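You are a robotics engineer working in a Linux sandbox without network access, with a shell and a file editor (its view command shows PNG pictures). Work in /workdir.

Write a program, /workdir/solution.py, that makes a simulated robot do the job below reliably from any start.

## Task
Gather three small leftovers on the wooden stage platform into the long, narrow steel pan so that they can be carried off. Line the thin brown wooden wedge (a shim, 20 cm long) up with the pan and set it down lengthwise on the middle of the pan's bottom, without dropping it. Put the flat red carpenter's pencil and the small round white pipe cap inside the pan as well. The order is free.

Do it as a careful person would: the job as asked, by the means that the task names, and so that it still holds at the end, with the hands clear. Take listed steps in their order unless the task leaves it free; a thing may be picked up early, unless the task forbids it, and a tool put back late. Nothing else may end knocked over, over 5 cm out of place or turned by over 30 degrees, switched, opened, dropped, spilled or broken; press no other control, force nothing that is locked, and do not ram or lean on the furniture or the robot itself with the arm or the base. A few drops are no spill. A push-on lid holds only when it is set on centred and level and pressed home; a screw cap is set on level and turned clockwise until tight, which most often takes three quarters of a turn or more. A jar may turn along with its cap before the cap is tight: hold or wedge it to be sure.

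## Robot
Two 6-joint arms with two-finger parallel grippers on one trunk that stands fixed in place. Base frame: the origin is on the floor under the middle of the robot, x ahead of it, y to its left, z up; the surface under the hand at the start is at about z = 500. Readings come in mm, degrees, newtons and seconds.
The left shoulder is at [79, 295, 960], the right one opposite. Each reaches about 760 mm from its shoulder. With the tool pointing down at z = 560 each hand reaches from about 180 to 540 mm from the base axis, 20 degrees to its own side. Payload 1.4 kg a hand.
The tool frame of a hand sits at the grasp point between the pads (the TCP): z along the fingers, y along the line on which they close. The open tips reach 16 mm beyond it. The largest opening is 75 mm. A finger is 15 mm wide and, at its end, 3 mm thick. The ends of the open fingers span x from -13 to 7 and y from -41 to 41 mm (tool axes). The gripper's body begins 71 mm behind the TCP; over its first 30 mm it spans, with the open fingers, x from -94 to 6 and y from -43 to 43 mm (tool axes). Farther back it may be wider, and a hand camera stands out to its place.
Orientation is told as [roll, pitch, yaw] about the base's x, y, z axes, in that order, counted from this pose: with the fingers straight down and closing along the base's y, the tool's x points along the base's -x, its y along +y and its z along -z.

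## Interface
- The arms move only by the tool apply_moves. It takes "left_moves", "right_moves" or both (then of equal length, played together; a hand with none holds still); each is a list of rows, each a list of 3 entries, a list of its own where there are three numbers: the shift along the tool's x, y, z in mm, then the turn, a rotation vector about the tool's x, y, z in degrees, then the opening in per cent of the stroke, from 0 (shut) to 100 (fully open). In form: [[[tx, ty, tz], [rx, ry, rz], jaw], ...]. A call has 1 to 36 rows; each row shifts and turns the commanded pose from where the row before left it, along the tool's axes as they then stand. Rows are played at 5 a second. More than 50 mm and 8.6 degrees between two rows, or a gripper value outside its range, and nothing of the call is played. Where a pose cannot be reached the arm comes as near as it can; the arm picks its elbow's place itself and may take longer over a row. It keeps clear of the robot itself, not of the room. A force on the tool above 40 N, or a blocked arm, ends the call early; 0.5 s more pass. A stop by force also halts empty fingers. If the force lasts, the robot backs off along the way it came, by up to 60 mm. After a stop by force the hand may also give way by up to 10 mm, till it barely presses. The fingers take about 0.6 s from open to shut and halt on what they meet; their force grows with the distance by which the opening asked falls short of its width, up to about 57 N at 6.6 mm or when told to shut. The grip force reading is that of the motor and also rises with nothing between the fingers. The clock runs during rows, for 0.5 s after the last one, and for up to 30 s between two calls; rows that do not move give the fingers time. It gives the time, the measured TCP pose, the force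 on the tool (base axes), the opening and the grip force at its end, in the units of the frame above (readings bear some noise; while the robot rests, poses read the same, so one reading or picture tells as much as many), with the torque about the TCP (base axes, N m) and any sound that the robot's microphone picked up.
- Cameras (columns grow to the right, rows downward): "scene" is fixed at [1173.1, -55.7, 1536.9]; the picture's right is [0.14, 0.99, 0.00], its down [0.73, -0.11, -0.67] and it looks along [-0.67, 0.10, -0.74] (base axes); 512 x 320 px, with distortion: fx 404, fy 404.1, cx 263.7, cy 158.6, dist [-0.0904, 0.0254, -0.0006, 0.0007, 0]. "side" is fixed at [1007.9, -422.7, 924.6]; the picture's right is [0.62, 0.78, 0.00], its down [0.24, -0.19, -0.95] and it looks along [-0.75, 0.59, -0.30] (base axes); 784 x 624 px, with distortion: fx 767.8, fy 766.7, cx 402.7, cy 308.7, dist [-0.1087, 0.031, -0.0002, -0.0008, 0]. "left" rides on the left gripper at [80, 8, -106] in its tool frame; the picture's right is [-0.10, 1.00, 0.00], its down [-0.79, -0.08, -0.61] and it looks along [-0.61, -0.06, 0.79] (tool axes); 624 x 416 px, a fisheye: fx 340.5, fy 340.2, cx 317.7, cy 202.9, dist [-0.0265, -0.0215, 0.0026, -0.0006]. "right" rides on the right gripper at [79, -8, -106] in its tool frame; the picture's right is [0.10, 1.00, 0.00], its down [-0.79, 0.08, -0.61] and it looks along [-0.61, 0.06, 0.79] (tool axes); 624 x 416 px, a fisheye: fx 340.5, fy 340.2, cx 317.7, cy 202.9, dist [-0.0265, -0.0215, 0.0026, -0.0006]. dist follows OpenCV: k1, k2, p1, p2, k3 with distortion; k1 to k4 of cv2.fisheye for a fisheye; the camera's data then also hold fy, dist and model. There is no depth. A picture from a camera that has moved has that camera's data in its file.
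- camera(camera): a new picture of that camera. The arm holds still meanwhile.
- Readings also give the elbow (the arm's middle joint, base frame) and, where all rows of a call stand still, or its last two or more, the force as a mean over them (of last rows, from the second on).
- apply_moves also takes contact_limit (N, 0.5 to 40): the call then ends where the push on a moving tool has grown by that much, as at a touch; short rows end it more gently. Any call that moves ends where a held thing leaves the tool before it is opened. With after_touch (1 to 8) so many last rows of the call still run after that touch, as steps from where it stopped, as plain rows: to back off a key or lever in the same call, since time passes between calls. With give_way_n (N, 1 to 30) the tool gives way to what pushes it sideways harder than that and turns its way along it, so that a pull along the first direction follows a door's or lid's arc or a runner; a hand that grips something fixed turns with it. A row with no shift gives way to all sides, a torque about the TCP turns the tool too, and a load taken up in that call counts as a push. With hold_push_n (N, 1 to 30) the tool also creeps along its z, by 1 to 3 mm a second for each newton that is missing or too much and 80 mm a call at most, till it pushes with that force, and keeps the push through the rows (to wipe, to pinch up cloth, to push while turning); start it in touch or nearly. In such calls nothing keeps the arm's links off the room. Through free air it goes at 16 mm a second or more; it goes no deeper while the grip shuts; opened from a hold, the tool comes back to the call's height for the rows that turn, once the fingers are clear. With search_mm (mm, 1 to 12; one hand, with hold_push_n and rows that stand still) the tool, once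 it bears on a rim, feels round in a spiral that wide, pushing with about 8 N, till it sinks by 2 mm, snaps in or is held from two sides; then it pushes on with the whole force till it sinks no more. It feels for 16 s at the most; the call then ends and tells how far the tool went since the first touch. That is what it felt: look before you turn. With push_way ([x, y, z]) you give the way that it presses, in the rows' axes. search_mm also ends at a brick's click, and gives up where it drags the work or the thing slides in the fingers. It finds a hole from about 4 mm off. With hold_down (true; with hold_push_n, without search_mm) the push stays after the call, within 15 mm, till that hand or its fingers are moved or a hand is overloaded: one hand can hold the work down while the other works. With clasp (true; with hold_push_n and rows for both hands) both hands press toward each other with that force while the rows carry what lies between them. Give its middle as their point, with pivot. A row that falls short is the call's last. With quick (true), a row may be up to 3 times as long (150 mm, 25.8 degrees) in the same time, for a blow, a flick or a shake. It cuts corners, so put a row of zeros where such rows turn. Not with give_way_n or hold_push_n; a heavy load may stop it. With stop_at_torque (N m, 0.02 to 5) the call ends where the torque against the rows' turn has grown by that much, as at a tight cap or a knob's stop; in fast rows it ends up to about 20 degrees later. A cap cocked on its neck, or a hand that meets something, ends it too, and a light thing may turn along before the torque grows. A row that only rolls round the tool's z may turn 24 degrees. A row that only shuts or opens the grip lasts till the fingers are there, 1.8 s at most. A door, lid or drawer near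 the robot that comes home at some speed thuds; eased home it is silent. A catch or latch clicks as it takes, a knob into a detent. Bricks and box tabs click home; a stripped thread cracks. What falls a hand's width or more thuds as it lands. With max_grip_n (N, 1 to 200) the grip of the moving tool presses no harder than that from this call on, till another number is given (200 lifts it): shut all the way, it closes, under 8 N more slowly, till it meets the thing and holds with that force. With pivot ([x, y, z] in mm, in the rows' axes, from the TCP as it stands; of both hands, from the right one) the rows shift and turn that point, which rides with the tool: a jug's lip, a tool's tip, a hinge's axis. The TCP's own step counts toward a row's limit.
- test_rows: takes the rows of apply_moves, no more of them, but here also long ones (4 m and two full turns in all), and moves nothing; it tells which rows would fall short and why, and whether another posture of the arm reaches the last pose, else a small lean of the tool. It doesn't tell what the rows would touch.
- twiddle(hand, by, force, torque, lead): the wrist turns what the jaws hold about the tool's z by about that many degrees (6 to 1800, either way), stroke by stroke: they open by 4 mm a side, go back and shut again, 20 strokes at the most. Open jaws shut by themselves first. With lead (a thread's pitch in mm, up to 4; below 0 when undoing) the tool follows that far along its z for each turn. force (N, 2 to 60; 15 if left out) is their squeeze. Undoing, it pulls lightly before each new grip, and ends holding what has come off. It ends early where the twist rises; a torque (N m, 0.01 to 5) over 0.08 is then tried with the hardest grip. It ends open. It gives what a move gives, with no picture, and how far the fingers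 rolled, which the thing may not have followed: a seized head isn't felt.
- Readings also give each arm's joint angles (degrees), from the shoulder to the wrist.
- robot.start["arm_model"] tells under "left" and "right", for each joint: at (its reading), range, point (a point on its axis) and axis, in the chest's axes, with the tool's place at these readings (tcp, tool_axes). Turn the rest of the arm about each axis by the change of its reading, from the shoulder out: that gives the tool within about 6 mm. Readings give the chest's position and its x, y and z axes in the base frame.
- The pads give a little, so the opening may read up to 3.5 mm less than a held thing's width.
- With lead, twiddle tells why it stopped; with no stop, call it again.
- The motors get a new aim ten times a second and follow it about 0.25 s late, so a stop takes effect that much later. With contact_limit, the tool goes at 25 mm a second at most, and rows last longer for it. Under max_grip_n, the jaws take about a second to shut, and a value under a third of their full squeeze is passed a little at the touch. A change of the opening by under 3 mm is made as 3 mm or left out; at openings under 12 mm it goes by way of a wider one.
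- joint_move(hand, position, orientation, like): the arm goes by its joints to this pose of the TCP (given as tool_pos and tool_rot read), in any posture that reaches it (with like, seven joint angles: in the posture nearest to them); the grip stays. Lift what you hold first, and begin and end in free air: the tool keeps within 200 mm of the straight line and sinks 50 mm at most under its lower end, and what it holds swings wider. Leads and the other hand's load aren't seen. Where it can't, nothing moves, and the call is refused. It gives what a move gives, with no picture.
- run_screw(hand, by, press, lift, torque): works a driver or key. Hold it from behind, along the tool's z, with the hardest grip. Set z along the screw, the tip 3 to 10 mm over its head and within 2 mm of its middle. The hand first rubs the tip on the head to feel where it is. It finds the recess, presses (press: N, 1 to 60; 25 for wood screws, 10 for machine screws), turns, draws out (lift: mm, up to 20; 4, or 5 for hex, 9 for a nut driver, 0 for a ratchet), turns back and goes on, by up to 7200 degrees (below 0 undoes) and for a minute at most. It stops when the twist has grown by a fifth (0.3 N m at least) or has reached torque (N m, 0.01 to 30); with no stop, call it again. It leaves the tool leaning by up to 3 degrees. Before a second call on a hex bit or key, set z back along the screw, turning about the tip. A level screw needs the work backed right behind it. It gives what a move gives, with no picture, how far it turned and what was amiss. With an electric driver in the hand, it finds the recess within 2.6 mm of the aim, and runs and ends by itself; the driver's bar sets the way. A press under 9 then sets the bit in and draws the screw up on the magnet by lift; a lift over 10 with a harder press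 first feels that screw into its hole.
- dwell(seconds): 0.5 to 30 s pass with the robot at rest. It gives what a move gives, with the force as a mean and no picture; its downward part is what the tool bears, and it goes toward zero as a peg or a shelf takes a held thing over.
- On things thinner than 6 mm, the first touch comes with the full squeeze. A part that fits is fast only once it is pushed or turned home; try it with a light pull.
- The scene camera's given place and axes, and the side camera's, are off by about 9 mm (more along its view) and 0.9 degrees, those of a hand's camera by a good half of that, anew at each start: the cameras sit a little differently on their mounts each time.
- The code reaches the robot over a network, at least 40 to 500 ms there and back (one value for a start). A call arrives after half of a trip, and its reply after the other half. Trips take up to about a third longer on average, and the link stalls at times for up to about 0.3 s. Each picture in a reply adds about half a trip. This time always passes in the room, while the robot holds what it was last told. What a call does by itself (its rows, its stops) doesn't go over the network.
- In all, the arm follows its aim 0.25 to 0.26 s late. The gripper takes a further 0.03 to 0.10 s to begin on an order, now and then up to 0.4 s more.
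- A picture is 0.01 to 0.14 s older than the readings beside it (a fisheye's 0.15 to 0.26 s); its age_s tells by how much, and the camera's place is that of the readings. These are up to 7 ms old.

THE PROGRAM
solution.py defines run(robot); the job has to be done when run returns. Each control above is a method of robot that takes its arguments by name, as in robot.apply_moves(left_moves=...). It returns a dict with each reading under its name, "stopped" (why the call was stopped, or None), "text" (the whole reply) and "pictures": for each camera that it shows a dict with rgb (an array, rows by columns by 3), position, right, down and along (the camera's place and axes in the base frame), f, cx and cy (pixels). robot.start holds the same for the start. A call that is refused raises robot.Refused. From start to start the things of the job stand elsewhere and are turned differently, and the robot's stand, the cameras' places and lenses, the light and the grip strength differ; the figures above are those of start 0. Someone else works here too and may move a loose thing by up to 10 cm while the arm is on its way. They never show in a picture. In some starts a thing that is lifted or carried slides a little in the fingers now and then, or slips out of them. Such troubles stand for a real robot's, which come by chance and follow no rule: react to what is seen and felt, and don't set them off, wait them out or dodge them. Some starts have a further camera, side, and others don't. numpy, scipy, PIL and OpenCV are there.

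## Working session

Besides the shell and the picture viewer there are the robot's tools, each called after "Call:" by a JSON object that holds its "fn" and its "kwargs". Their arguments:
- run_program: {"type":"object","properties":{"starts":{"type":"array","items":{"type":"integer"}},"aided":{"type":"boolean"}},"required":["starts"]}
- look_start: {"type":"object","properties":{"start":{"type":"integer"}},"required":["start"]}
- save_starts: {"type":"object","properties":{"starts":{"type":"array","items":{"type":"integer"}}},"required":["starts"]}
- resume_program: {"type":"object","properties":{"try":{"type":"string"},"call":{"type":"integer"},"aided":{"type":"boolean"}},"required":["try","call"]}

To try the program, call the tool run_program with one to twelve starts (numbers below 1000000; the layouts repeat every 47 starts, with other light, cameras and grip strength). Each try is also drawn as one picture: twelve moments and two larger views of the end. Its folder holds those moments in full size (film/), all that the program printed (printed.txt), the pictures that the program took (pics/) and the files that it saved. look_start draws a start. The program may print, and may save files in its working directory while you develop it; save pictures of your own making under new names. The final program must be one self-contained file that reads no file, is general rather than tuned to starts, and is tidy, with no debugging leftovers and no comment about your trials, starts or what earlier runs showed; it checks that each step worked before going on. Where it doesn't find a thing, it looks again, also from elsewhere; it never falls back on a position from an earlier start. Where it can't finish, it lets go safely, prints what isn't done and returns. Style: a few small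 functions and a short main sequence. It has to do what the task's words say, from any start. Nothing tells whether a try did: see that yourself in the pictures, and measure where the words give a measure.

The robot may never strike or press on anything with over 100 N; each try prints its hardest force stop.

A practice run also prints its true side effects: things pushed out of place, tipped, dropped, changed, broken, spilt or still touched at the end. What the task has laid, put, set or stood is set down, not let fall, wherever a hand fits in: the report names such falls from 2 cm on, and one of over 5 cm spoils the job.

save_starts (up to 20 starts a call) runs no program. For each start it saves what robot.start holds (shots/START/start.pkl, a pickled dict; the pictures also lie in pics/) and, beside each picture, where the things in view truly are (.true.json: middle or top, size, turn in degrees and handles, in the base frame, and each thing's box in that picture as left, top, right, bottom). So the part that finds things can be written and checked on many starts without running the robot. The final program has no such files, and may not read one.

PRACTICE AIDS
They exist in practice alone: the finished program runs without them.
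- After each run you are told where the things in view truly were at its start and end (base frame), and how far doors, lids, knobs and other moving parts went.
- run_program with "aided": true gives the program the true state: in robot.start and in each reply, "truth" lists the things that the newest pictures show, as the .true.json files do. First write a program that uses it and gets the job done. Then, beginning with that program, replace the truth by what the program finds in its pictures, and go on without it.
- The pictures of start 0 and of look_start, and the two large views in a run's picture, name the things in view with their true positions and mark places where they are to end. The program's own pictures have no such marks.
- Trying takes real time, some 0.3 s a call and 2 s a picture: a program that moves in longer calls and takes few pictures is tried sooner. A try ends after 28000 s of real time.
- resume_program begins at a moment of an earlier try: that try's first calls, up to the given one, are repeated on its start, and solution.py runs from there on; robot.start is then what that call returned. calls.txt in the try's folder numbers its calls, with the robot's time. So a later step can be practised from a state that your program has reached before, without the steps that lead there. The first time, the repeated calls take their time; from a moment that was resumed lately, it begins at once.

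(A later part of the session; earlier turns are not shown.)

```bash
cd /workdir && cat dev/main.py
```

```text
"""Gathers the shim, the pipe cap and the pencil into the steel pan.

Places are given in the platform's frame: the origin is the top of its near right corner, the axes are the base's.
The plank seams in each picture tell where the hand truly is, and things are found by their outlines. The left hand
fills the pan; what it can't take directly is first laid on a free spot nearer to it.
"""
from functools import reduce
from itertools import pairwise

import cv2
import numpy as np
from numpy.linalg import inv, norm
from scipy import ndimage
from scipy.spatial.transform import Rotation

PLATFORM_Z, PLANK, SEAM = 500.0, 143.75, 3.0
PAN_FLOOR, PAN_RIM = 4.0, 78.0
STROKE, GRIP_N, TRAVEL_Z = 75.0, 25, 110.0
X, Y, Z = np.eye(3)
DOWN = np.diag([-1., 1, -1, 1])
BRIGHT, WARM, RED, BLUE = np.array([[.33, .33, .33], [1, 0, -1], [1, -1, 0], [0, 0, 1]])
FINGER_BACK = np.array([[5, .3, 15.7], [7, 2.1, 11.5], [7, 3.7, 0], [7, 6.5, -13], [7, 16, -34], [6.5, 22, -52]])
FINGER_FRONT = np.array([[5, .3, 15.7], [-8, 0, 15], [-14, 0, 5], [-26, .7, -8], [-40, 1.5, -24]])
HAND_CORNERS = np.array([[80, 0, -106], [-90, 40, -90], [-90, -40, -90], [-44, 0, -240]])


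class Trouble(Exception):
    """A step didn't work; the job looks again and goes on from what it sees."""


# Geometry

def frame(place=(0, 0, 0), turn=(0, 0, 0)):
    """A pose from a place and a rotation vector in degrees."""
    pose = np.eye(4)
    pose[:3, :3] = Rotation.from_rotvec(turn, degrees=True).as_matrix()
    pose[:3, 3] = place
    return pose


def lying(x, y, z, yaw):
    return frame((x, y, z), yaw * Z)


def tool_at(numbers):
    """A tool pose from x, y, z, roll, pitch and yaw."""
    return frame(numbers[:3], Rotation.from_euler("xyz", numbers[3:], degrees=True).as_rotvec(degrees=True)) @ DOWN


def numbers_of(tool):
    return np.r_[tool[:3, 3], Rotation.from_matrix((tool @ DOWN)[:3, :3]).as_euler("xyz", degrees=True)]


def path(poses, pace):
    """The tool poses with others between them, so that no step is longer than pace mm or 8 degrees."""
    out = poses[:1]
    for a, b in pairwise(map(numbers_of, poses)):
        count = int(max(norm(b[:3] - a[:3]) / pace, np.sum(abs(b[3:] - a[3:])) / 8)) + 1
        out += map(tool_at, np.linspace(a, b, count + 1)[1:])
    return out


def turn_of(pose):
    return Rotation.from_matrix(pose[:3, :3]).as_rotvec(degrees=True)


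def raised(pose, height):
    return frame(height * Z) @ pose


def carry(pose, points):
    """The points as moved by a pose, or by each of an array of poses."""
    return np.asarray(points, float) @ np.swapaxes(pose[..., :3, :3], -1, -2) + pose[..., None, :3, 3]


def unit(v):
    return v / (norm(v, axis=-1, keepdims=True) + 1e-12)


def oblong(length, width, z):
    return np.array([[-1, -1, 1], [1, -1, 1], [1, 1, 1], [-1, 1, 1]]) * [length / 2, width / 2, z]


def circle(radius, z):
    angle = np.radians(np.arange(0, 360, 30))
    return np.c_[radius * np.cos(angle), radius * np.sin(angle), np.full(len(angle), z)]


def sides(ring):
    return list(zip(ring, np.roll(ring, -1, 0)))


def dotted(lines, step):
    return np.concatenate([np.linspace(a, b, int(norm(b - a) / step) + 2)[1:] for a, b in lines])


# Outlines: each sample is a point, the step along the edge, a point on its inner side, and the tint that is
# stronger there (weights of log red, green and blue).

def stroke(a, b, inside, tint, step):
    a, b = np.asarray(a, float), np.asarray(b, float)
    n = max(1, round(norm(b - a) / step))
    points = a + np.outer((np.arange(n) + .5) / n, b - a)
    return np.stack(np.broadcast_arrays(points, (b - a) / n, np.asarray(inside, float), tint), 1)


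def moved(pose, outline):
    out = outline.copy()
    out[:, [0, 2]] = carry(pose, outline[:, [0, 2]])
    out[:, 1] = outline[:, 1] @ pose[:3, :3].T
    return out


def platform_outline():
    parts = [stroke((0, 0, 0), 900 * Y, X, WARM, 12), stroke((0, 0, 0), 700 * X, Y, WARM, 12)]
    for far_edge in PLANK * np.arange(1, 5):
        for x, wood in ((far_edge - SEAM, -1), (far_edge, 1)):
            parts.append(stroke((x, 0, 0), (x, 900, 0), (x + wood, 0, 0), BRIGHT, 12))
    return np.concatenate(parts)


def finger_outline(opening):
    one = np.concatenate([stroke(a, b, (3, 2, -12), -BRIGHT, 3)
                          for line in (FINGER_BACK, FINGER_FRONT) for a, b in pairwise(line)])
    one = moved(frame(Y * opening / 2), one)
    return np.r_[one, moved(np.diag([1., -1, 1, 1]), one)]


class Thing:
    """A convex thing, as level rings of corners; it is searched for by the second ring."""

    def __init__(self, name, rings, tint, noise, yaws):
        self.name, self.rings, self.tint, self.noise, self.yaws = name, rings, tint, noise, yaws
        self.corners = np.concatenate(rings)
        self.length, self.width, self.height = np.ptp(self.corners, axis=0)

    def silhouette(self, eye):
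        shadow = (self.corners[:, :2] - eye[:2]) / np.maximum(eye[2] - self.corners[:, 2:], 1)
        return self.corners[cv2.convexHull(np.float32(shadow), returnPoints=False)[:, 0]]

    def outline(self, eye):
        ring, tint = (self.rings[1], -BRIGHT) if self is PAN else (self.silhouette(eye), self.tint)
        return np.concatenate([stroke(a, b, ring.mean(0), tint, 6) for a, b in sides(ring)])


PAN = Thing("pan", [oblong(274, 69, 0), oblong(308, 103, PAN_RIM)], -WARM, .08, range(-45, 46, 2))
SHIM = Thing("shim", [oblong(200, 34, 0), oblong(200, 34, 5)], WARM, .05, range(0, 180, 2))
PENCIL = Thing("pencil", [oblong(148, 14, 0), oblong(148, 14, 7.5)], RED, .15, range(0, 180, 3))
CAP = Thing("cap", [circle(26, 0), circle(26, 29), circle(17, 36)], -WARM, .05, [0])
PLATFORM = platform_outline()


# Pictures

class View:
    """A picture with its lens and its camera's pose."""

    def __init__(self, picture):
        axes = Rotation.from_matrix(np.array([picture[k] for k in ("right", "down", "along")]).T)
        self.pose = frame(picture["position"], axes.as_rotvec(degrees=True))
        self.focal = np.array([picture["f"], picture.get("fy", picture["f"])])
        self.centre = np.array([picture["cx"], picture["cy"]])
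        self.dist = np.r_[picture.get("dist", []), np.zeros(5)]
        self.fisheye = picture.get("model") == "fisheye"
        self.log = np.log(picture["rgb"].astype(np.float32) + 12)

    def pixels(self, local, field=1.0):
        x, y, z = np.moveaxis(local, -1, 0)
        k, angle = self.dist, np.arctan2(np.hypot(x, y), z)
        if self.fisheye:
            gain = angle * np.polyval([k[3], k[2], k[1], k[0], 1], angle ** 2) / (np.hypot(x, y) + 1e-9)
        else:
            gain = np.polyval([k[4], k[1], k[0], 1], np.tan(angle) ** 2) / np.maximum(z, 1)
        return np.where(angle[..., None] < field, np.stack([x * gain, y * gain], -1) * self.focal + self.centre, -99)

    def colours(self, local):
        """Log colours at points of the camera's frame; NaN where the picture doesn't show them."""
        uv = np.float32(self.pixels(local)).reshape(len(local), -1, 2)
        return cv2.remap(self.log, uv, None, cv2.INTER_LINEAR, borderValue=[np.nan] * 3).reshape(local.shape)

    def hide(self, ring):
        border = np.int32(self.pixels(dotted(sides(ring), 8), np.pi))
        mask = cv2.fillPoly(np.zeros(self.log.shape[:2], np.uint8), [border], 1)
        self.log[cv2.dilate(mask, np.ones((5, 5))) > 0] = np.nan

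    def hide_hand(self, mount, opening):
        root = [[7, 25, -60], [7, 25, -85], [-70, 0, -85], [-70, 1.5, -60]]
        finger = np.r_[FINGER_BACK, root, FINGER_FRONT[::-1]] + Y * opening / 2
        body = np.array([[7, -50, -60], [7, 50, -60], [7, 62, -110], [7, -62, -110]])
        for part in (finger, finger * [1, -1, 1], body):
            self.hide(carry(inv(mount), part))


def edge_profiles(view, outline, reach):
    """How much like an edge (0 to 1) the picture is at each pixel offset across each sample."""
    point, along, inside, tint = np.moveaxis(outline, 1, 0)
    normal = unit(np.cross(point, along))
    normal *= -np.sign(np.sum(normal * inside, 1, keepdims=True))
    pixel = normal * norm(point, axis=1, keepdims=True) / view.focal[0]
    offsets = np.arange(-reach, reach + .1, .5)
    grid = (point[:, None, None] + pixel[:, None, None] * offsets[:, None, None]
            + along[:, None, None] * np.array([[-.33], [0], [.33]]))
    value = np.einsum("nsac,nc->ns", view.colours(grid), tint) / 3
    fall = np.nan_to_num(-8 * ndimage.gaussian_filter1d(value, 1.6, axis=1, order=1, truncate=2.5)).clip(0)
    return normal, offsets, fall / (fall + .15), np.isfinite(value[:, len(offsets) // 2])


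def fit(view, model, prior, cov, reaches, start=None):
    """Lays model(state), an outline in the camera's frame, on the picture's edges.

    Returns the state, its covariance, and for each sample that the picture shows whether it lies on an edge.
    """
    state, stiffness = prior if start is None else start, inv(cov)
    for reach in reaches:
        normal, offsets, strength, shown = edge_profiles(view, model(state), reach + 2)
        jac = np.stack([np.sum(normal * unit(model(state + nudge)[:, 0]), 1) * view.focal[0] * 100
                        for nudge in np.eye(len(state)) / 100], 1)
        step, rows = np.zeros(len(state)), np.arange(len(jac))
        for window in np.geomspace(reach, max(reach / 5, .7), 7):
            near = np.exp(-.5 * ((offsets - (jac @ step)[:, None]) / (window + 1.5)) ** 2)
            best = np.argmax(strength * near, 1).clip(1, len(offsets) - 2)
            before, peak, after = (strength[rows, best + k] for k in (-1, 0, 1))
            target = offsets[best] + np.clip((before - after) / np.minimum(before - 2 * peak + after, -1e-6), -1, 1) / 4
            for _ in range(2):
                weight = (peak / (1 + ((target - jac @ step) / window) ** 2)) ** 2 / (2 * window)
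                hessian = stiffness + jac.T @ (jac * weight[:, None])
                step = np.linalg.solve(hessian, jac.T @ (weight * target) + stiffness @ (prior - state))
        state = state + step
    return state, inv(hessian), ((peak > .2) & (abs(target - jac @ step) < 1.5))[shown]


def overhead(view, low, high, z, tint, noise, cell):
    """On a level grid: the direction in which the tint falls (x, y), and 1 where the picture doesn't show the place."""
    axes = [np.arange(a, b, cell / 2) for a, b in zip(low, high)]
    grid = np.stack(np.meshgrid(*axes, [z], indexing="ij"), -1)[:, :, 0]
    value = cv2.GaussianBlur(np.float32(view.colours(carry(inv(view.pose), grid)) @ tint), (5, 5), 1.2)
    fall = -2 * np.stack(np.gradient(value[::2, ::2]), -1)
    direction = fall / (norm(fall, axis=-1, keepdims=True) + noise)
    return np.float32(np.dstack([np.nan_to_num(direction), np.isnan(fall.sum(-1))]))


def match(field, lines, cell):
    """For each grid place, how well every one of the lines (anticlockwise round the inside) lies on an edge, up to 1."""
    logs = []
    for a, b in lines:
        cells = np.round(dotted([(a, b)], cell)[:, :2] / cell).astype(int)
        first, last = np.minimum(cells.min(0), 0), np.maximum(cells.max(0), 0)
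        kernel = np.zeros(last - first + 1, np.float32)
        np.add.at(kernel, tuple((cells - first).T), 1 / len(cells))
        outward = cv2.transform(field, (unit(np.cross(b - a, Z)) + .2 * Z)[None])
        logs.append(np.log(cv2.filter2D(outward, -1, kernel, anchor=(-first[::-1]).tolist()).clip(.05)))
    return np.exp(np.average(logs, 0, [norm(b - a) ** .5 for a, b in lines]))


def find_corner(views):
    """The platform's near right corner in the base frame, to within a few centimetres."""
    low, cell = np.array([100, -500]), 6
    field = sum(overhead(view, low, (900, 500), PLATFORM_Z, WARM, .1, cell) for view in views)
    field = cv2.GaussianBlur(field * np.float32([1, 1, 0]), (0, 0), 2)
    score = match(field, [(400 * Y, 0 * Y), (0 * X, 350 * X)], cell)[:380 // cell, :480 // cell]
    return np.r_[low + cell * np.array(np.unravel_index(score.argmax(), score.shape)), PLATFORM_Z]


def refine(thing, view, pose, lengthwise=4.0):
    """The pose fitted to the thing's outline in the picture, and the share of that outline that lies on edges."""
    seen = inv(view.pose) @ pose
    outline = thing.outline(inv(seen)[:3, 3])
    (x, y, yaw), _, hits = fit(view, lambda s: moved(seen @ lying(s[0], s[1], 0, s[2]), outline),
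                               np.zeros(3), np.diag([lengthwise, 4, 2]) ** 2, (16, 8, 4))
    return pose @ lying(x, y, 0, yaw), hits.sum() / max(len(hits), len(outline) / 3)


def find(thing, view, low, high, z):
    """The pose in which the thing is seen best, standing at height z between low and high, and a score up to 1."""
    cell = 4 if thing is PAN else 2.5
    margin = int(thing.length / 2 / cell + 8)
    field = overhead(view, np.array(low) - margin * cell, np.array(high) + margin * cell,
                     z + thing.rings[1][0, 2], thing.tint, thing.noise, cell)
    scores = np.array([match(field, sides(carry(frame(turn=yaw * Z), thing.rings[1])), cell)
                       for yaw in thing.yaws])[:, margin:-margin, margin:-margin]
    k, i, j = np.unravel_index(scores.argmax(), scores.shape)
    pose, share = refine(thing, view, lying(low[0] + i * cell, low[1] + j * cell, z, thing.yaws[k]))
    return pose, scores.max(), share


def find_again(thing, view, expected):
    """Where the thing is now; it may have been moved by a hand's width."""
    pose, score, _ = find(thing, view, np.maximum(expected[:2, 3] - 120, 5), expected[:2, 3] + 120, expected[2, 3])
    if score < (.25 if thing is PAN else .33):
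        raise Trouble(f"the {thing.name} is not where it was")
    return same_way(pose, expected, thing)


def follow(thing, view, expected):
    """The thing's exact pose from close by, where a long thing's ends may be out of sight."""
    pose, share = refine(thing, view, expected, 4 if thing is CAP else .05)
    if share < .55:
        raise Trouble(f"the {thing.name} is not where it was")
    return pose


# Arms

class Arm:
    """An arm with an estimate of its six joint offsets and of the platform's corner, which each picture improves."""

    def __init__(self, robot, side, corner):
        self.robot, self.side, self.reading = robot, side, robot.start
        self.outward = 1 if side == "left" else -1
        self.model = robot.start["arm_model"][side]
        self.aim = self.pose(np.zeros(9))
        self.mount = inv(self.aim) @ View(robot.start["pictures"][side]).pose
        self.mount_cov = np.eye(3) * 16
        self.state, self.cov = np.r_[np.zeros(6), corner], np.diag([2.] * 6 + [20, 20, 3]) ** 2
        self.jaw, self.load = STROKE, None

    def pose(self, state=None):
        state = self.state if state is None else state
        turns = np.subtract(self.reading[f"{self.side}_joint angles"], self.model["at"]) + np.insert(state[:6], 2, 0)
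        pose = frame(self.reading["chest position"] - state[6:])
        for turn, axis, point in zip(turns, np.array(self.model["axis"]), np.array(self.model["point"])):
< truncated lines 323-331 >
...() < thing.width + 6

    def room(self, tools):
        """How far each of these tool poses keeps the hand ahead of the bar across the robot's chest."""
        x, _, z = np.moveaxis(carry(tools, HAND_CORNERS) + self.state[6:], -1, 0)
        return np.min(x - 200 + .8 * np.clip(abs(z - 810) - 45, 0, None), -1)

    def strain(self, tools):
        """A cost for each of these tool poses that grows as it nears the arm's full stretch or a wrist's limit."""
        wrist = carry(tools, [[-44, 0, -166.7]])[..., 0, :] + self.state[6:] - [60, 300 * self.outward, 960]
        out, along = unit(wrist * [1, 1, 0]), tools[..., :3, 2]
        pitch = np.arctan2(np.sum(along * out, -1), along[..., 2]) % (2 * np.pi)
        far, high = np.sum(wrist * out, -1) - 20 - 74 * np.sin(pitch), wrist[..., 2] - 74 * np.cos(pitch)
        span = np.hypot(far, high)
        forearm = np.arctan2(far, high) + np.arccos(np.clip((252 ** 2 + span ** 2 - 264 ** 2) / (2 * 252 * span), -1, 1))
        hinge = unit(np.cross(along, np.cross(Z, out)))
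        roll = np.degrees(np.arccos(np.clip(-np.sum(hinge * tools[..., :3, 0], -1), -1, 1)))
        slack = [(516 - span) / 1.5, 88 - abs(np.degrees(pitch - forearm) - 13.8), 118 - roll, self.room(tools) + 15]
        return sum((np.clip(15 - s, 0, None) / 4) ** 2 for s in slack)

    def play(self, steps):
        """Plays steps of the tool and keeps track of the commanded pose, which the soft joints trail."""
        for first in range(0, len(steps), 36):
            rows = [[step[:3, 3].tolist(), turn_of(step).tolist(), 100 * self.jaw / STROKE] for step in steps[first:first + 36]]
            self.reading = self.robot.apply_moves(**{f"{self.side}_moves": rows}, max_grip_n=GRIP_N)
            self.aim = reduce(np.matmul, steps[first:first + 36], self.aim)
            if self.reading["stopped"] or "out of reach" in self.reading["text"]:
                self.aim = self.pose(np.zeros(9))
                raise Trouble(self.reading["stopped"] or "the arm fell short")

    def travel(self, *targets, pace=35, start=None):
        """Leads the commanded pose through the targets, round the robot's chest, by about pace mm a row."""
        start = self.pose() @ inv(self.pose(np.zeros(9))) @ self.aim if start is None else start
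        poses = [frame(max(-self.room(pose), 0) * X) @ pose for pose in path([start, *targets], pace)[1:]]
        self.play([inv(a) @ b for a, b in pairwise(path([start, *poses, poses[-1]], 49))])

    def nudge(self, target, pace=8):
        """Moves by what the tool lacks to the target, so that it gets there although it trails its command."""
        self.travel(target, pace=pace, start=self.pose())

    def settle(self, target, within=2.5):
        self.nudge(target, 12)
        for _ in range(3):
            miss = inv(target) @ self.pose()
            if norm(miss[:3, 3]) > 18:
                raise Trouble("the hand is held up")
            if norm(miss[:3, 3]) < within and norm(turn_of(miss)) < within / 2:
                return
            self.nudge(target)

    def lower(self, target, feel):
        """Lowers the tool to the target or, with feel, till it bears lightly on what is there."""
        self.settle(raised(target, 28))
        self.nudge(raised(target, 10))
        for _ in range(3):
            below = raised(target, min(self.pose()[2, 3] - target[2, 3], 0) - 6 * feel)
            self.nudge(below, 4)
            if self.pose()[2, 3] > target[2, 3] + 9:
                raise Trouble("the hand is held up")
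            if not feel or self.pose()[2, 3] > below[2, 3] + 3.5:
                return
        raise Trouble("nothing was felt under the hand")

    def set_jaw(self, opening):
        self.jaw = min(opening, STROKE)
        self.play([np.eye(4)] * 4)

    def rise(self, height=TRAVEL_Z):
        self.travel(raised(self.pose(), max(height + 16 - self.pose()[2, 3], 0)), pace=20)

    def park(self):
        target = tool_at(np.r_[[260, 400 * self.outward, 850] - self.state[6:], 0, 0, 0])
        if norm(target[:3, 3] - self.pose()[:3, 3]) > 40:
            self.travel(target, pace=45)

    def look(self):
        """A picture of the hand's camera without the hand and its load, placed by the platform's edges and seams."""
        view = View(self.robot.camera(camera=self.side)["pictures"][self.side])
        if self.load:
            thing, grip = self.load
            seen = inv(grip @ self.mount)
            view.hide(carry(seen, thing.silhouette(inv(seen)[:3, 3])))
        else:
            fingers = finger_outline(self.opening())
            shift, self.mount_cov, _ = fit(view, lambda s: moved(inv(frame(s) @ self.mount), fingers),
                                           np.zeros(3), self.mount_cov + np.eye(3) / 10, (24, 10, 4))
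            self.mount = frame(shift) @ self.mount
        view.hide_hand(self.mount, self.opening())
        cov = self.cov + np.diag([.5] * 6 + [0] * 3) ** 2
        starts = [self.state, *np.random.default_rng(0).multivariate_normal(self.state, cov, 5)]
        fits = [fit(view, lambda s: moved(inv(self.pose(s) @ self.mount), PLATFORM), self.state, cov, (24, 10, 4), start)
                for start in starts]
        self.state, self.cov, _ = max(fits, key=lambda r: r[2].sum() - 2 * (r[0] - self.state) @ inv(cov) @ (r[0] - self.state))
        view.pose = self.pose() @ self.mount
        return view


# Planning

def in_pan(pose, scene):
    return np.all(abs((inv(scene[PAN]) @ pose)[:2, 3]) < [PAN.length / 2, PAN.width / 2 - 5])


def jaw_for(thing):
    return thing.width + (20 if thing is CAP else 16)


def grips(thing):
    """Tool poses in the thing's frame that pinch it across its width, and a cost for each."""
    poses, costs = [], []
    for tilt in range(-10, 55, 5):
        for shift in (0, -5) if thing is CAP else (0, -20, 20, -40, 40):
            pose = frame(shift * X, -tilt * Y) @ DOWN @ frame(-8 * Z)
            poses.append(raised(pose, (13 if thing is CAP else 0) - carry(pose, FINGER_FRONT)[:, 2].min()))
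            costs.append((tilt / 25) ** 2 + (shift / (5 if thing is CAP else 20)) ** 2)
    return np.array(poses), np.array(costs)


def hand_points(opening):
    finger = dotted(sides(np.r_[FINGER_BACK, [[6, 24, -62], [-72, 2, -62]], FINGER_FRONT[::-1]]), 9) + Y * opening / 2
    body = dotted(sides(oblong(100, 86, -71) - 44 * X), 20)
    camera = dotted(sides(oblong(40, 52, -88) + 80 * X), 20)
    return np.r_[finger, finger * [1, -1, 1], body, camera]


def clearance(points, scene, spared):
    """About how far each point is from the things; the pan's far side counts as a wall, for the cup stands there."""
    gaps = []
    for thing, pose in scene.items():
        if thing is not spared:
            x, y, z = np.moveaxis(carry(inv(pose), points), -1, 0)
            gap = np.hypot(x, y) - CAP.width / 2 if thing is CAP else np.maximum(abs(x) - thing.length / 2, abs(y) - thing.width / 2)
            if thing is PAN:
                gap = np.maximum(gap, -gap - 17 * (1 - z / PAN_RIM))
                gaps.append(np.maximum(85 - y, z - 170))
            gaps.append(np.maximum(gap, z - thing.height + (12 * (thing is SHIM and in_pan(pose, scene)))))
    return np.min(gaps, 0)


def view_pose(tool):
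    """From where the hand's camera sees what lies at this tool pose; also for an array of poses."""
    pose = tool.copy()
    pose[..., :3, 3] += 45 * unit(tool[..., :3, 0] * [1, 1, 0]) + TRAVEL_Z * (Z - tool[..., :3, 2] * [1, 1, 0])
    return pose


def holds(arms, thing, spots, grip_poses, scene):
    """Costs by arm, spot and grip for holding the thing there, and its best pose for each (it may be turned round)."""
    turns = np.array([frame(turn=yaw * Z) for yaw in range(0, 360, 15 if thing is CAP else 180)])
    poses = np.array(spots)[:, None] @ turns
    tools = poses[:, :, None] @ grip_poses
    costs = np.array([arm.strain(tools) + arm.strain(view_pose(tools)) / 2 for arm in arms])
    near = costs.min(0) < 100
    points = carry(tools[near], hand_points(jaw_for(thing) - 8))
    gap = np.minimum(clearance(points, scene, thing).min(-1), points[:, -10:, 2].min(-1) - 5)
    costs[:, near] += (np.clip(10 - gap, 0, 15) / 3) ** 2
    return costs.min(2), poses[np.arange(len(spots))[:, None], costs.argmin(2)]


def goals(thing, scene):
    """The thing's places in the pan: the shim in the middle, the cap and the pencil on it, toward opposite ends."""
    if thing is SHIM:
        return [raised(scene[PAN], PAN_FLOOR)]
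    spots = [scene[PAN] @ frame((end * (84 if thing is CAP else 40), 0, PAN_FLOOR + 5)) for end in (-1, 1)]
    other = scene.get(PENCIL if thing is CAP else CAP)
    if other is not None and in_pan(other, scene):
        return [max(spots, key=lambda spot: norm(spot[:2, 3] - other[:2, 3]))]
    return [spot for spot in spots if spot[0, 3] > 35] or spots


def free_spots(thing, scene):
    """Poses on the platform in which the thing lies well clear of the others and of the edges."""
    spots = np.array([lying(x, y, 0, yaw) for x in range(60, 230, 40) for y in range(80, 330, 40)
                      for yaw in ([0] if thing is CAP else range(0, 180, 30))])
    points = carry(spots, dotted(sides(thing.rings[0]), 15))
    return list(spots[np.minimum(clearance(points, scene, thing), points[..., :2].min(-1) + 10).min(-1) > 25])


def plan(arms, thing, scene):
    """The arm, the thing's pose as it is to be taken, the grip, and the free spot to lay it on (None: into the pan)."""
    ends = goals(thing, scene)
    spots = [scene[thing], *ends, *free_spots(thing, scene)]
    grip_poses, grip_costs = grips(thing)
    costs, poses = holds(arms, thing, spots, grip_poses, scene)
    costs[1, 1:len(ends) + 1] = np.inf
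    onward = (costs + costs[:, 1:len(ends) + 1].min(1, keepdims=True) + grip_costs).min((0, 2)) + 5
    onward[:len(ends) + 1] = [np.inf] + [0] * len(ends)
    total = costs[:, :1] + costs + grip_costs + onward[:, None]
    arm, spot, grip = np.unravel_index(total.argmin(), total.shape)
    if total.min() > 90:
        raise Trouble(f"the {thing.name} is out of reach")
    return arms[arm], poses[arm, 0, grip], grip_poses[grip], spots[spot] if spot > len(ends) else None


# The job

def survey(arms, scene, wanted, round_):
    """Looks at the platform from above with both hands, from another place each round, and notes what is seen."""
    views = []
    for arm in arms:
        arm.jaw = STROKE
        ahead, aside = [(0, 0), (50, -30), (20, 30)][round_ % 3]
        arm.travel(tool_at([ahead - 10, 265 + 135 * arm.outward + aside, 340, 0, 0, 0]), pace=45)
        views.append(arm.look())
    for thing in wanted:
        pose, score, _ = max((find(thing, view, (5, 5), (400, 540), 0) for view in views), key=lambda seen: seen[1])
        scene.pop(thing, None)
        if score > (.3 if thing is PAN else .35):
            scene[thing] = raised(pose, PAN_FLOOR) if thing is not PAN and PAN in scene and in_pan(pose, scene) else pose


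def same_way(pose, like, thing):
    """The pose, turned round so that it faces like the other."""
    yaw = turn_of(inv(pose) @ like)[2]
    return pose @ frame(turn=(yaw if thing is CAP else 180 * round(yaw / 180)) * Z)


def pick(arm, thing, pose, grip, scene):
    arm.jaw = jaw_for(thing)
    arm.travel(view_pose(pose @ grip))
    scene[thing] = find_again(thing, arm.look(), pose)
    shift, pose = inv(pose) @ scene[thing], scene[thing]
    if norm(shift[:3, 3]) > 25 or norm(turn_of(shift)) > 12:
        raise Trouble(f"the {thing.name} has been moved")
    arm.travel(raised(pose @ grip, TRAVEL_Z - 15), raised(pose @ grip, 40), pace=25)
    pose = same_way(follow(thing, arm.look(), pose), pose, thing)
    arm.lower(pose @ grip, feel=thing is not CAP)
    arm.set_jaw(0)
    if not arm.has(thing):
        raise Trouble(f"the fingers missed the {thing.name}")
    arm.load = thing, frame((inv(pose) @ arm.pose() - grip)[0, 3] * X) @ grip


def over_pan(arm, scene):
    """Looks at the pan from beside it and carries the load over its place there, which is returned."""
    thing, grip = arm.load
    arm.travel(tool_at(np.r_[carry(scene[PAN], [-40, -70, TRAVEL_Z + 20])[0], 0, 0, 60]), pace=30)
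    pan = scene[PAN] = find_again(PAN, arm.look(), scene[PAN])
    costs, poses = holds([arm], thing, goals(thing, scene), grip[None], scene)
    if costs.min() > 60:
        raise Trouble("the pan is out of reach")
    spot = poses[0, costs.argmin(), 0]
    arm.travel(raised(spot @ grip, TRAVEL_Z - 15), pace=30)
    scene[PAN] = follow(PAN, arm.look(), pan)
    return scene[PAN] @ inv(pan) @ spot


def set_down(arm, spot, scene):
    """Sets the load down on the spot or, if that is None, in the pan."""
    thing, grip = arm.load
    arm.rise()
    if spot is None:
        spot = over_pan(arm, scene)
        arm.settle(raised(spot @ grip, 80))
    else:
        arm.travel(raised(spot @ grip, TRAVEL_Z), raised(spot @ grip, 40), pace=30)
    arm.lower(spot @ grip, feel=thing is SHIM)
    if not arm.has(thing):
        raise Trouble(f"the {thing.name} has slipped out")
    arm.set_jaw(jaw_for(thing) - 6)
    arm.load, scene[thing] = None, spot


def worked(step, *arguments):
    try:
        step(*arguments)
    except Trouble as trouble:
        print(f"{step.__name__}: {trouble}")
        return False
    return True


def bring(arms, thing, scene):
    """Takes the thing into the pan, or to a free spot on its way there; failing that, it is put back."""
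    arm, pose, grip, spot = plan(arms, thing, scene)
    for other in arms:
        if other is not arm:
            other.park()
    if worked(pick, arm, thing, pose, grip, scene):
        for target in (spot, spot, scene[thing]):
            if not arm.has(thing) or worked(set_down, arm, target, scene):
                break
    arm.load = None
    if arm.jaw == 0:
        arm.set_jaw(jaw_for(thing) - 6)
    arm.rise()


def is_done(thing, scene):
    if thing not in scene or PAN not in scene or not in_pan(scene[thing], scene):
        return False
    miss = inv(scene[PAN]) @ same_way(scene[thing], scene[PAN], thing)
    return thing is not SHIM or (abs(miss[0, 3]) < 12 and abs(miss[1, 3]) < 8 and norm(turn_of(miss)) < 4)


def run(robot):
    corner = find_corner([View(robot.start["pictures"][name]) for name in ("scene", "left", "right")])
    arms = [Arm(robot, side, corner) for side in ("left", "right")]
    scene, todo, tries = {}, [SHIM, CAP, PENCIL], {SHIM: 0, CAP: 0, PENCIL: 0}
    for round_ in range(14):
        worked(survey, arms, scene, [PAN, *(thing for thing in todo if thing is SHIM or not is_done(thing, scene))], 0)
        todo = [thing for thing in todo if not is_done(thing, scene)]
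        thing = next((thing for thing in todo if tries[thing] < 4), None)
        if thing is None:
            break
        tries[thing] += 1
        if PAN in scene and thing in scene:
            worked(bring, arms, thing, scene)
    print("not done:", [thing.name for thing in todo])
```

```bash
cd /workdir; echo ------; cat dev/footer.py; echo ------; cat dev/ed.py; echo -----; cat dev/v.py; echo -----; cat dev/l.sh; echo -----; cat dev/e1.py; echo -----; cat dev/f1.py; cat build.sh; ls runs dev
```

```text
------


# ---- dev footer
import pickle as _pk, time as _tm, sys as _sys
np.set_printoptions(precision=1, suppress=True, linewidth=200)
_LOG = []; _S = {'truth': {}, 'n': 0, 'c': None}
_NAMES = {'pan': 'mud pan', 'shim': 'cedar shim', 'pencil': 'carpenter pencil', 'cap': 'pipe cap'}
def _note(r):
    tr = r.get('truth') or []
    for t in (tr.get('things', []) if isinstance(tr, dict) else tr):
        if 'centre' in t:
            _S['truth'][t['name']] = t
            if t['name'] == 'iced drink cup' and _S['c'] is None: _S['c'] = np.array([t['centre'][0] - 98.5, t['centre'][1] - 570, 500])
def _true(name):
    t = _S['truth'].get(_NAMES[name])
    return None if t is None or _S['c'] is None else lying(*(np.array(t['centre']) - _S['c']), t.get('yaw', 0))
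class _Proxy:
    def __init__(s, r): s.r = r; s.start = r.start; s.Refused = r.Refused; _note(r.start)
    def __getattr__(s, name):
        def call(**k):
            r = getattr(s.r, name)(**k); _S['n'] += 1; _note(r)
            if name == 'camera': _S['pic'] = r['pictures'][k['camera']]
            else: _LOG.append(('move', _S['n'], k, {a: b for a, b in r.items() if a not in ('pictures', 'truth')}))
            if r.get('stopped'): print('  STOP', _S['n'], r['stopped'])
            return r
        return call
def _wrap(owner, name, after):
    f = owner[name] if isinstance(owner, dict) else getattr(owner, name)
    def g(*a, **k):
        n = _S['n']; out = f(*a, **k); after(out, n, *a, **k); return out
    owner.__setitem__(name, g) if isinstance(owner, dict) else setattr(owner, name, g)
def _a_find(out, n, thing, view, *a, **k):
    P, sc = out[:2]; T = _true(thing.name); o = ''
    if T is not None:
        e = inv(T) @ P; o = f'err {e[:2,3]} {(turn_of(e)[2]+90)%180-90 if thing is not CAP else 0:.1f} tz {T[2,3]:.0f}'
    print(f'  [{getattr(view,"n",0)}] find {thing.name} {P[:3,3]} y{turn_of(P)[2]:.0f} sc {sc:.2f} sh {out[2]:.2f} {o}')
    _LOG.append(('find', getattr(view, 'n', 0), thing.name, a, P, sc, T))
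def _a_follow(P, n, thing, view, E):
    T = _true(thing.name); o = ''; e = inv(E) @ P
    if T is not None: t = inv(T) @ P; o = f'err {t[:2,3]} {(turn_of(t)[2]+90)%180-90 if thing is not CAP else 0:.1f}'
    print(f'  [{view.n}] follow {thing.name} d {e[:2,3]} {turn_of(e)[2]:.1f} sh {_S["sh"]:.2f} {o}'); _LOG.append(('find', view.n, thing.name, (E,), P, _S['sh'], T))
_wrap(globals(), 'follow', _a_follow); _wrap(globals(), 'refine', lambda out, *a: _S.update(sh=out[1]))
def _a_look(view, n, arm):
    view.n = _S['n']; print(f'[{view.n}] look {arm.side} at {numbers_of(arm.pose())} st {arm.state} t {arm.reading["time_s"]}')
    _LOG.append(('look', view.n, arm.side, dict(pic={**_S['pic'], 'rgb': cv2.imencode('.png', _S['pic']['rgb'])[1]}, pose=view.pose, mount=arm.mount, state=arm.state, cov=arm.cov, reading={a: b for a, b in arm.reading.items() if a not in ('pictures', 'truth')}, load=arm.load and (arm.load[0].name, arm.load[1]), truth={k: _true(k) for k in _NAMES})))
def _a_plan(out, n, arms, thing, scene):
    arm, pose, grip, spot = out; print(f'PLAN {thing.name} {arm.side} tool {numbers_of(pose@grip)} grip {grip[:3,3]} via {None if spot is None else np.r_[spot[:2,3],turn_of(spot)[2]]}')
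def _a_travel(out, n, arm, *t, **k):
    if VERBOSE: print(f'    [{_S["n"]}] to {numbers_of(t[-1])} miss {numbers_of(arm.pose())-numbers_of(t[-1])} lag {arm.pose(np.zeros(9))[:3,3]-arm.aim[:3,3]} F {arm.reading[arm.side+"_force"]}')
def _a_jaw(out, n, arm, o):
    print(f'  [{_S["n"]}] jaw {o} -> {arm.opening()} {arm.reading[arm.side+"_gripper_force"]}N at {numbers_of(arm.pose())} F {arm.reading[arm.side+"_force"]}')
_wrap(globals(), 'find', _a_find); _wrap(globals(), 'plan', _a_plan); _wrap(Arm, 'look', _a_look); _wrap(Arm, 'travel', _a_travel); _wrap(Arm, 'set_jaw', _a_jaw)
VERBOSE = True
if 1:
    _p = print
    def print(*a): _OUT.append(' '.join(map(str, a)))
    _OUT = []
_run = run
def run(robot):
    t = _tm.time()
    try: _run(_Proxy(robot))
    finally:
        print('END calls', _S['n'], 'real', round(_tm.time() - t), 'cpu', round(_tm.process_time()))
        open('out.txt', 'w').write('\n'.join(_OUT) + '\n'); _p('\n'.join(l[:110] for l in _OUT if not l.startswith((' ', '[', 'PLAN'))))
        _pk.dump((dict(robot.start, pictures=None), _S['c'], _LOG), open('log.pkl', 'wb'))
------
"""helpers to edit dev/main.py by top-level/method name"""
import re
P='/workdir/dev/main.py'
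def sub(a,b,n=1):
    s=open(P).read(); assert s.count(a)>=1 and (n==0 or s.count(a)==n),(s.count(a),a); open(P,'w').write(s.replace(a,b))
def put(name,text,ind=''):
    s=open(P).read(); m=re.search(rf'^{ind}(def|class) {name}\b.*?(?=\n+^{ind and " {0,4}"}[^\s)]|\n*\Z)',s,re.S|re.M); assert m,name
    open(P,'w').write(s[:m.start()]+text.strip('\n')+s[m.end():] if text.strip() else s[:m.start()].rstrip('\n')+s[m.end():])
def meth(name,text): put(name,text,'    ')
-----
"""v.py run ncols scale [call numbers...] : logged looks with overlays -> /tmp/m.png"""
import sys,pickle,glob,os; sys.path[:0]=['dev','.']
from main import *; import main
TH={t.name:t for t in(PAN,SHIM,PENCIL,CAP)}
def rundir(a): return a if os.path.isdir(a) else sorted(glob.glob(f'runs/*_start{a}'))[-1]
def load(run): return pickle.load(open(rundir(run)+'/log.pkl','rb'))
def view_of(L,hide=True):
    pic=dict(L['pic']); pic['rgb']=cv2.imdecode(pic['rgb'],1); v=View(pic); v.rgb=pic['rgb']; v.pose=L['pose']
    if hide:
        side='left' if 'side' not in L else L['side']
        if L['load']:
            seen=inv(L['load'][1]@L['mount']); v.hide(carry(seen,TH[L['load'][0]].silhouette(inv(seen)[:3,3])))
        v.hide_hand(L['mount'],L['reading'][side+'_opening'])
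    return v
def looks(run):
    st,c,LOG=load(run); out={}
    for e in LOG:
        if e[0]=='look': out[e[1]]=dict(e[3],side=e[2],finds=[])
        if e[0]=='find' and e[1] in out: out[e[1]]['finds'].append(e[2:])
    return out
def dots(o,v,P,col):
    for u in v.pixels(carry(inv(v.pose),P)):
        if u[0]>0: cv2.circle(o,tuple(np.int32(u*8)),7,col,-1,cv2.LINE_AA,3)
def draw(L,n):
    v=view_of(L); o=v.rgb.copy(); m=np.uint8(np.isnan(v.log[...,0])); cv2.drawContours(o,cv2.findContours(m,0,1)[0],-1,(255,0,255),1)
    dots(o,v,PLATFORM[::2,0],(0,0,255))
    for name,a,P,sc,T in L['finds']: dots(o,v,carry(P,TH[name].outline(carry(inv(P),v.pose[None,:3,3])[0])[:,0]),(0,255,0))
    cv2.putText(o,str(n)+' '+' '.join(f'{f[0]} {f[3]:.2f}' for f in L['finds']),(4,408),0,.55,(255,255,0),1,cv2.LINE_AA); return o
def sheet(ims,nc,sc):
    ims=[cv2.resize(i,None,fx=sc,fy=sc,interpolation=cv2.INTER_AREA) for i in ims]; ims+=[0*ims[0]]*(-len(ims)%nc)
    cv2.imwrite('/tmp/m.png',np.vstack([np.hstack(ims[i:i+nc]) for i in range(0,len(ims),nc)])[...,::-1])
if __name__=='__main__':
    os.system('rm -f /tmp/m.png'); a=sys.argv[1:]; ims=[]
    if ':' in a[2]:
        for x in a[2:]:
            r,ns=x.split(':'); K=looks(r); ims+=[draw(K[n],f'{r[-6:]}/{n}') for n in (map(int,ns.split(',')) if ns else K)]
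        sheet(ims,int(a[0]),float(a[1]))
-----
#!/bin/sh
# l.sh start from to [v] : compact log
d=$(ls -d /workdir/runs/*_start$1 | tail -1); [ -d "$1" ] && d=$1
awk -v a=$2 -v b=$3 -v v="$4" '{ if (match($0,/\[[0-9]+\]/)) n=substr($0,RSTART+1,RLENGTH-2)+0; if (n>=a && n<=b && (v!="" || $2!="to")) print }' $d/out.txt | sed -E 's/ st \[.*//; s/ +/ /g; s/\[ /[/g; s/\. / /g; s/ lag \[[^]]*\]//' | cut -c1-130
-----
import sys,pickle,time,types; sys.path[:0]=['dev','.']
from main import *; import main
from tab import truth
np.set_printoptions(precision=1,suppress=True,linewidth=200)
NAMES={'pan':'mud pan','shim':'cedar shim','pencil':'carpenter pencil','cap':'pipe cap'}
def setup(s):
    d=pickle.load(open(f'shots/{s}/start.pkl','rb')); T=truth(s); cup=T['iced drink cup']['centre']; c=np.array([cup[0]-98.5,cup[1]-570,500])
    rb=types.SimpleNamespace(start=d); arms=[Arm(rb,h,c) for h in('left','right')]; scene={}
    for th in(PAN,SHIM,CAP,PENCIL):
        t=T[NAMES[th.name]]; scene[th]=lying(*(np.array(t['centre'])-c)[:2],0,(t['yaw']+90)%180-90)
    return arms,scene,d,c
if __name__=='__main__':
  for s in (map(int,sys.argv[1:]) if sys.argv[1:] else range(47)):
    arms,scene,d,c=setup(s); o=f'{s:2d}'; t=time.time()
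    for th in(SHIM,CAP,PENCIL):
        o+=f' | {th.name[:3]}'
        for k in range(3):
            try: arm,pose,grip,spot=plan(arms,th,scene)
            except Trouble: o+=' FAR'; break
            c0=holds([arm],th,[pose],grip[None],scene)[0].min(); n=numbers_of(pose@grip)
            C,P=holds([arm],th,goals(th,scene) if spot is None else [spot],grip[None],scene); scene[th]=P[0,C.argmin(),0]
            o+=f' {arm.side[0].upper()}(t{-n[4]:.0f} u{(grip@frame(8*Z))[0,3]:.0f} y{n[5]:.0f}>{numbers_of(scene[th]@grip)[5]:.0f} c{c0:.0f},{C.min():.0f})'
            if spot is None: break
    print(o,round(time.time()-t))
-----
import sys; sys.path[:0]=['dev']
from v import *
from multiprocessing import Pool
np.set_printoptions(precision=1,suppress=True,linewidth=250)
def truth_of(K,name):
    T=[L['truth'][name] for L in K.values() if L['truth'][name] is not None][0].copy(); T[2,3]=0
    return T@frame(-10*X) if name=='pencil' else T
def err(T,P,th):
    e=inv(T)@P; return np.r_[e[:2,3],0 if th is CAP else (turn_of(e)[2]+90)%180-90]
def scores(th,views,tint,noise,mode):
    cell=4 if th is PAN else 2.5; m=int(th.length/2/cell+8); low=np.array([5,5]); high=np.array([400,540])
    F=np.array([overhead(v,low-m*cell,high+m*cell,th.rings[1][0,2],np.array(tint),noise,cell) for v in views])
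    if th is not PAN: F[:,:m-1]=F[:,:,:m-1]=[0,0,1]
    seen=1-F[...,2:]; f=np.float32(np.dstack([F[...,:2].sum(0)/seen.sum(0).clip(1),F[...,2].min(0)]))
    S=np.array([match(f,sides(carry(frame(turn=y*Z),th.rings[1])),cell) for y in th.yaws])[:,m:-m,m:-m]
    return S,low,cell
def one(a):
    r,name,ns,tint,noise=a; K=looks(r); th=TH[name]; T=truth_of(K,name); views=[view_of(K[n]) for n in ns]
    S,low,cell=scores(th,views,tint,noise,0); i,j=np.round((T[:2,3]-low)/cell).astype(int); w=int(14/cell)
    near=S[:,max(i-w,0):i+w+1,max(j-w,0):j+w+1]; tr=near.max(); k,a,b=np.unravel_index((S==tr).argmax(),S.shape)
    P=lying(low[0]+a*cell,low[1]+b*cell,0,th.yaws[k]); w=int(25/cell); S[:,max(i-w,0):i+w+1,max(j-w,0):j+w+1]=0
    return tr,S.max(),err(T,P,th)
if __name__=='__main__':
  runs=sorted(glob.glob('runs/012_*'))
  with Pool(2) as p:
    for name,ns,tint,noise in eval(sys.argv[1]):
        R=p.map(one,[(r,name,ns,tint,noise) for r in runs]); t,f=np.array([x[:2] for x in R]).T; E=np.array([x[2] for x in R])
        print(name,ns,np.round(tint,1),noise,f'true {t.min():.2f}/{np.median(t):.2f} false {np.median(f):.2f}/{f.max():.2f} ratio {(t/f).min():.2f}/{np.median(t/f):.2f} err',abs(E).max(0),np.sqrt((E**2).mean(0)))
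cat dev/main.py dev/footer.py > solution.py
dev:
a1.py
a2.py
a3.py
a4.py
a5.py
b1.py
b2.py
c1.py
c2.py
c3.py
cam0.py
core.py
crop.py
d1.py
d2.py
d3.py
d4.py
d5.py
e1.py
ed.py
f1.py
footer.py
h1.py
l.sh
m.py
main.py
p1.py
pb.py
reg.pkl
s1.py
tp.py
v.py

runs:
004_start0
006_start0
007_start0
008_start0
009_start0
010_start1
010_start10
010_start11
010_start12
010_start2
010_start3
010_start4
010_start5
010_start6
010_start7
010_start8
010_start9
011_start0
012_start13
012_start14
012_start15
012_start16
012_start17
012_start18
012_start19
012_start20
012_start21
012_start22
012_start23
012_start24
```

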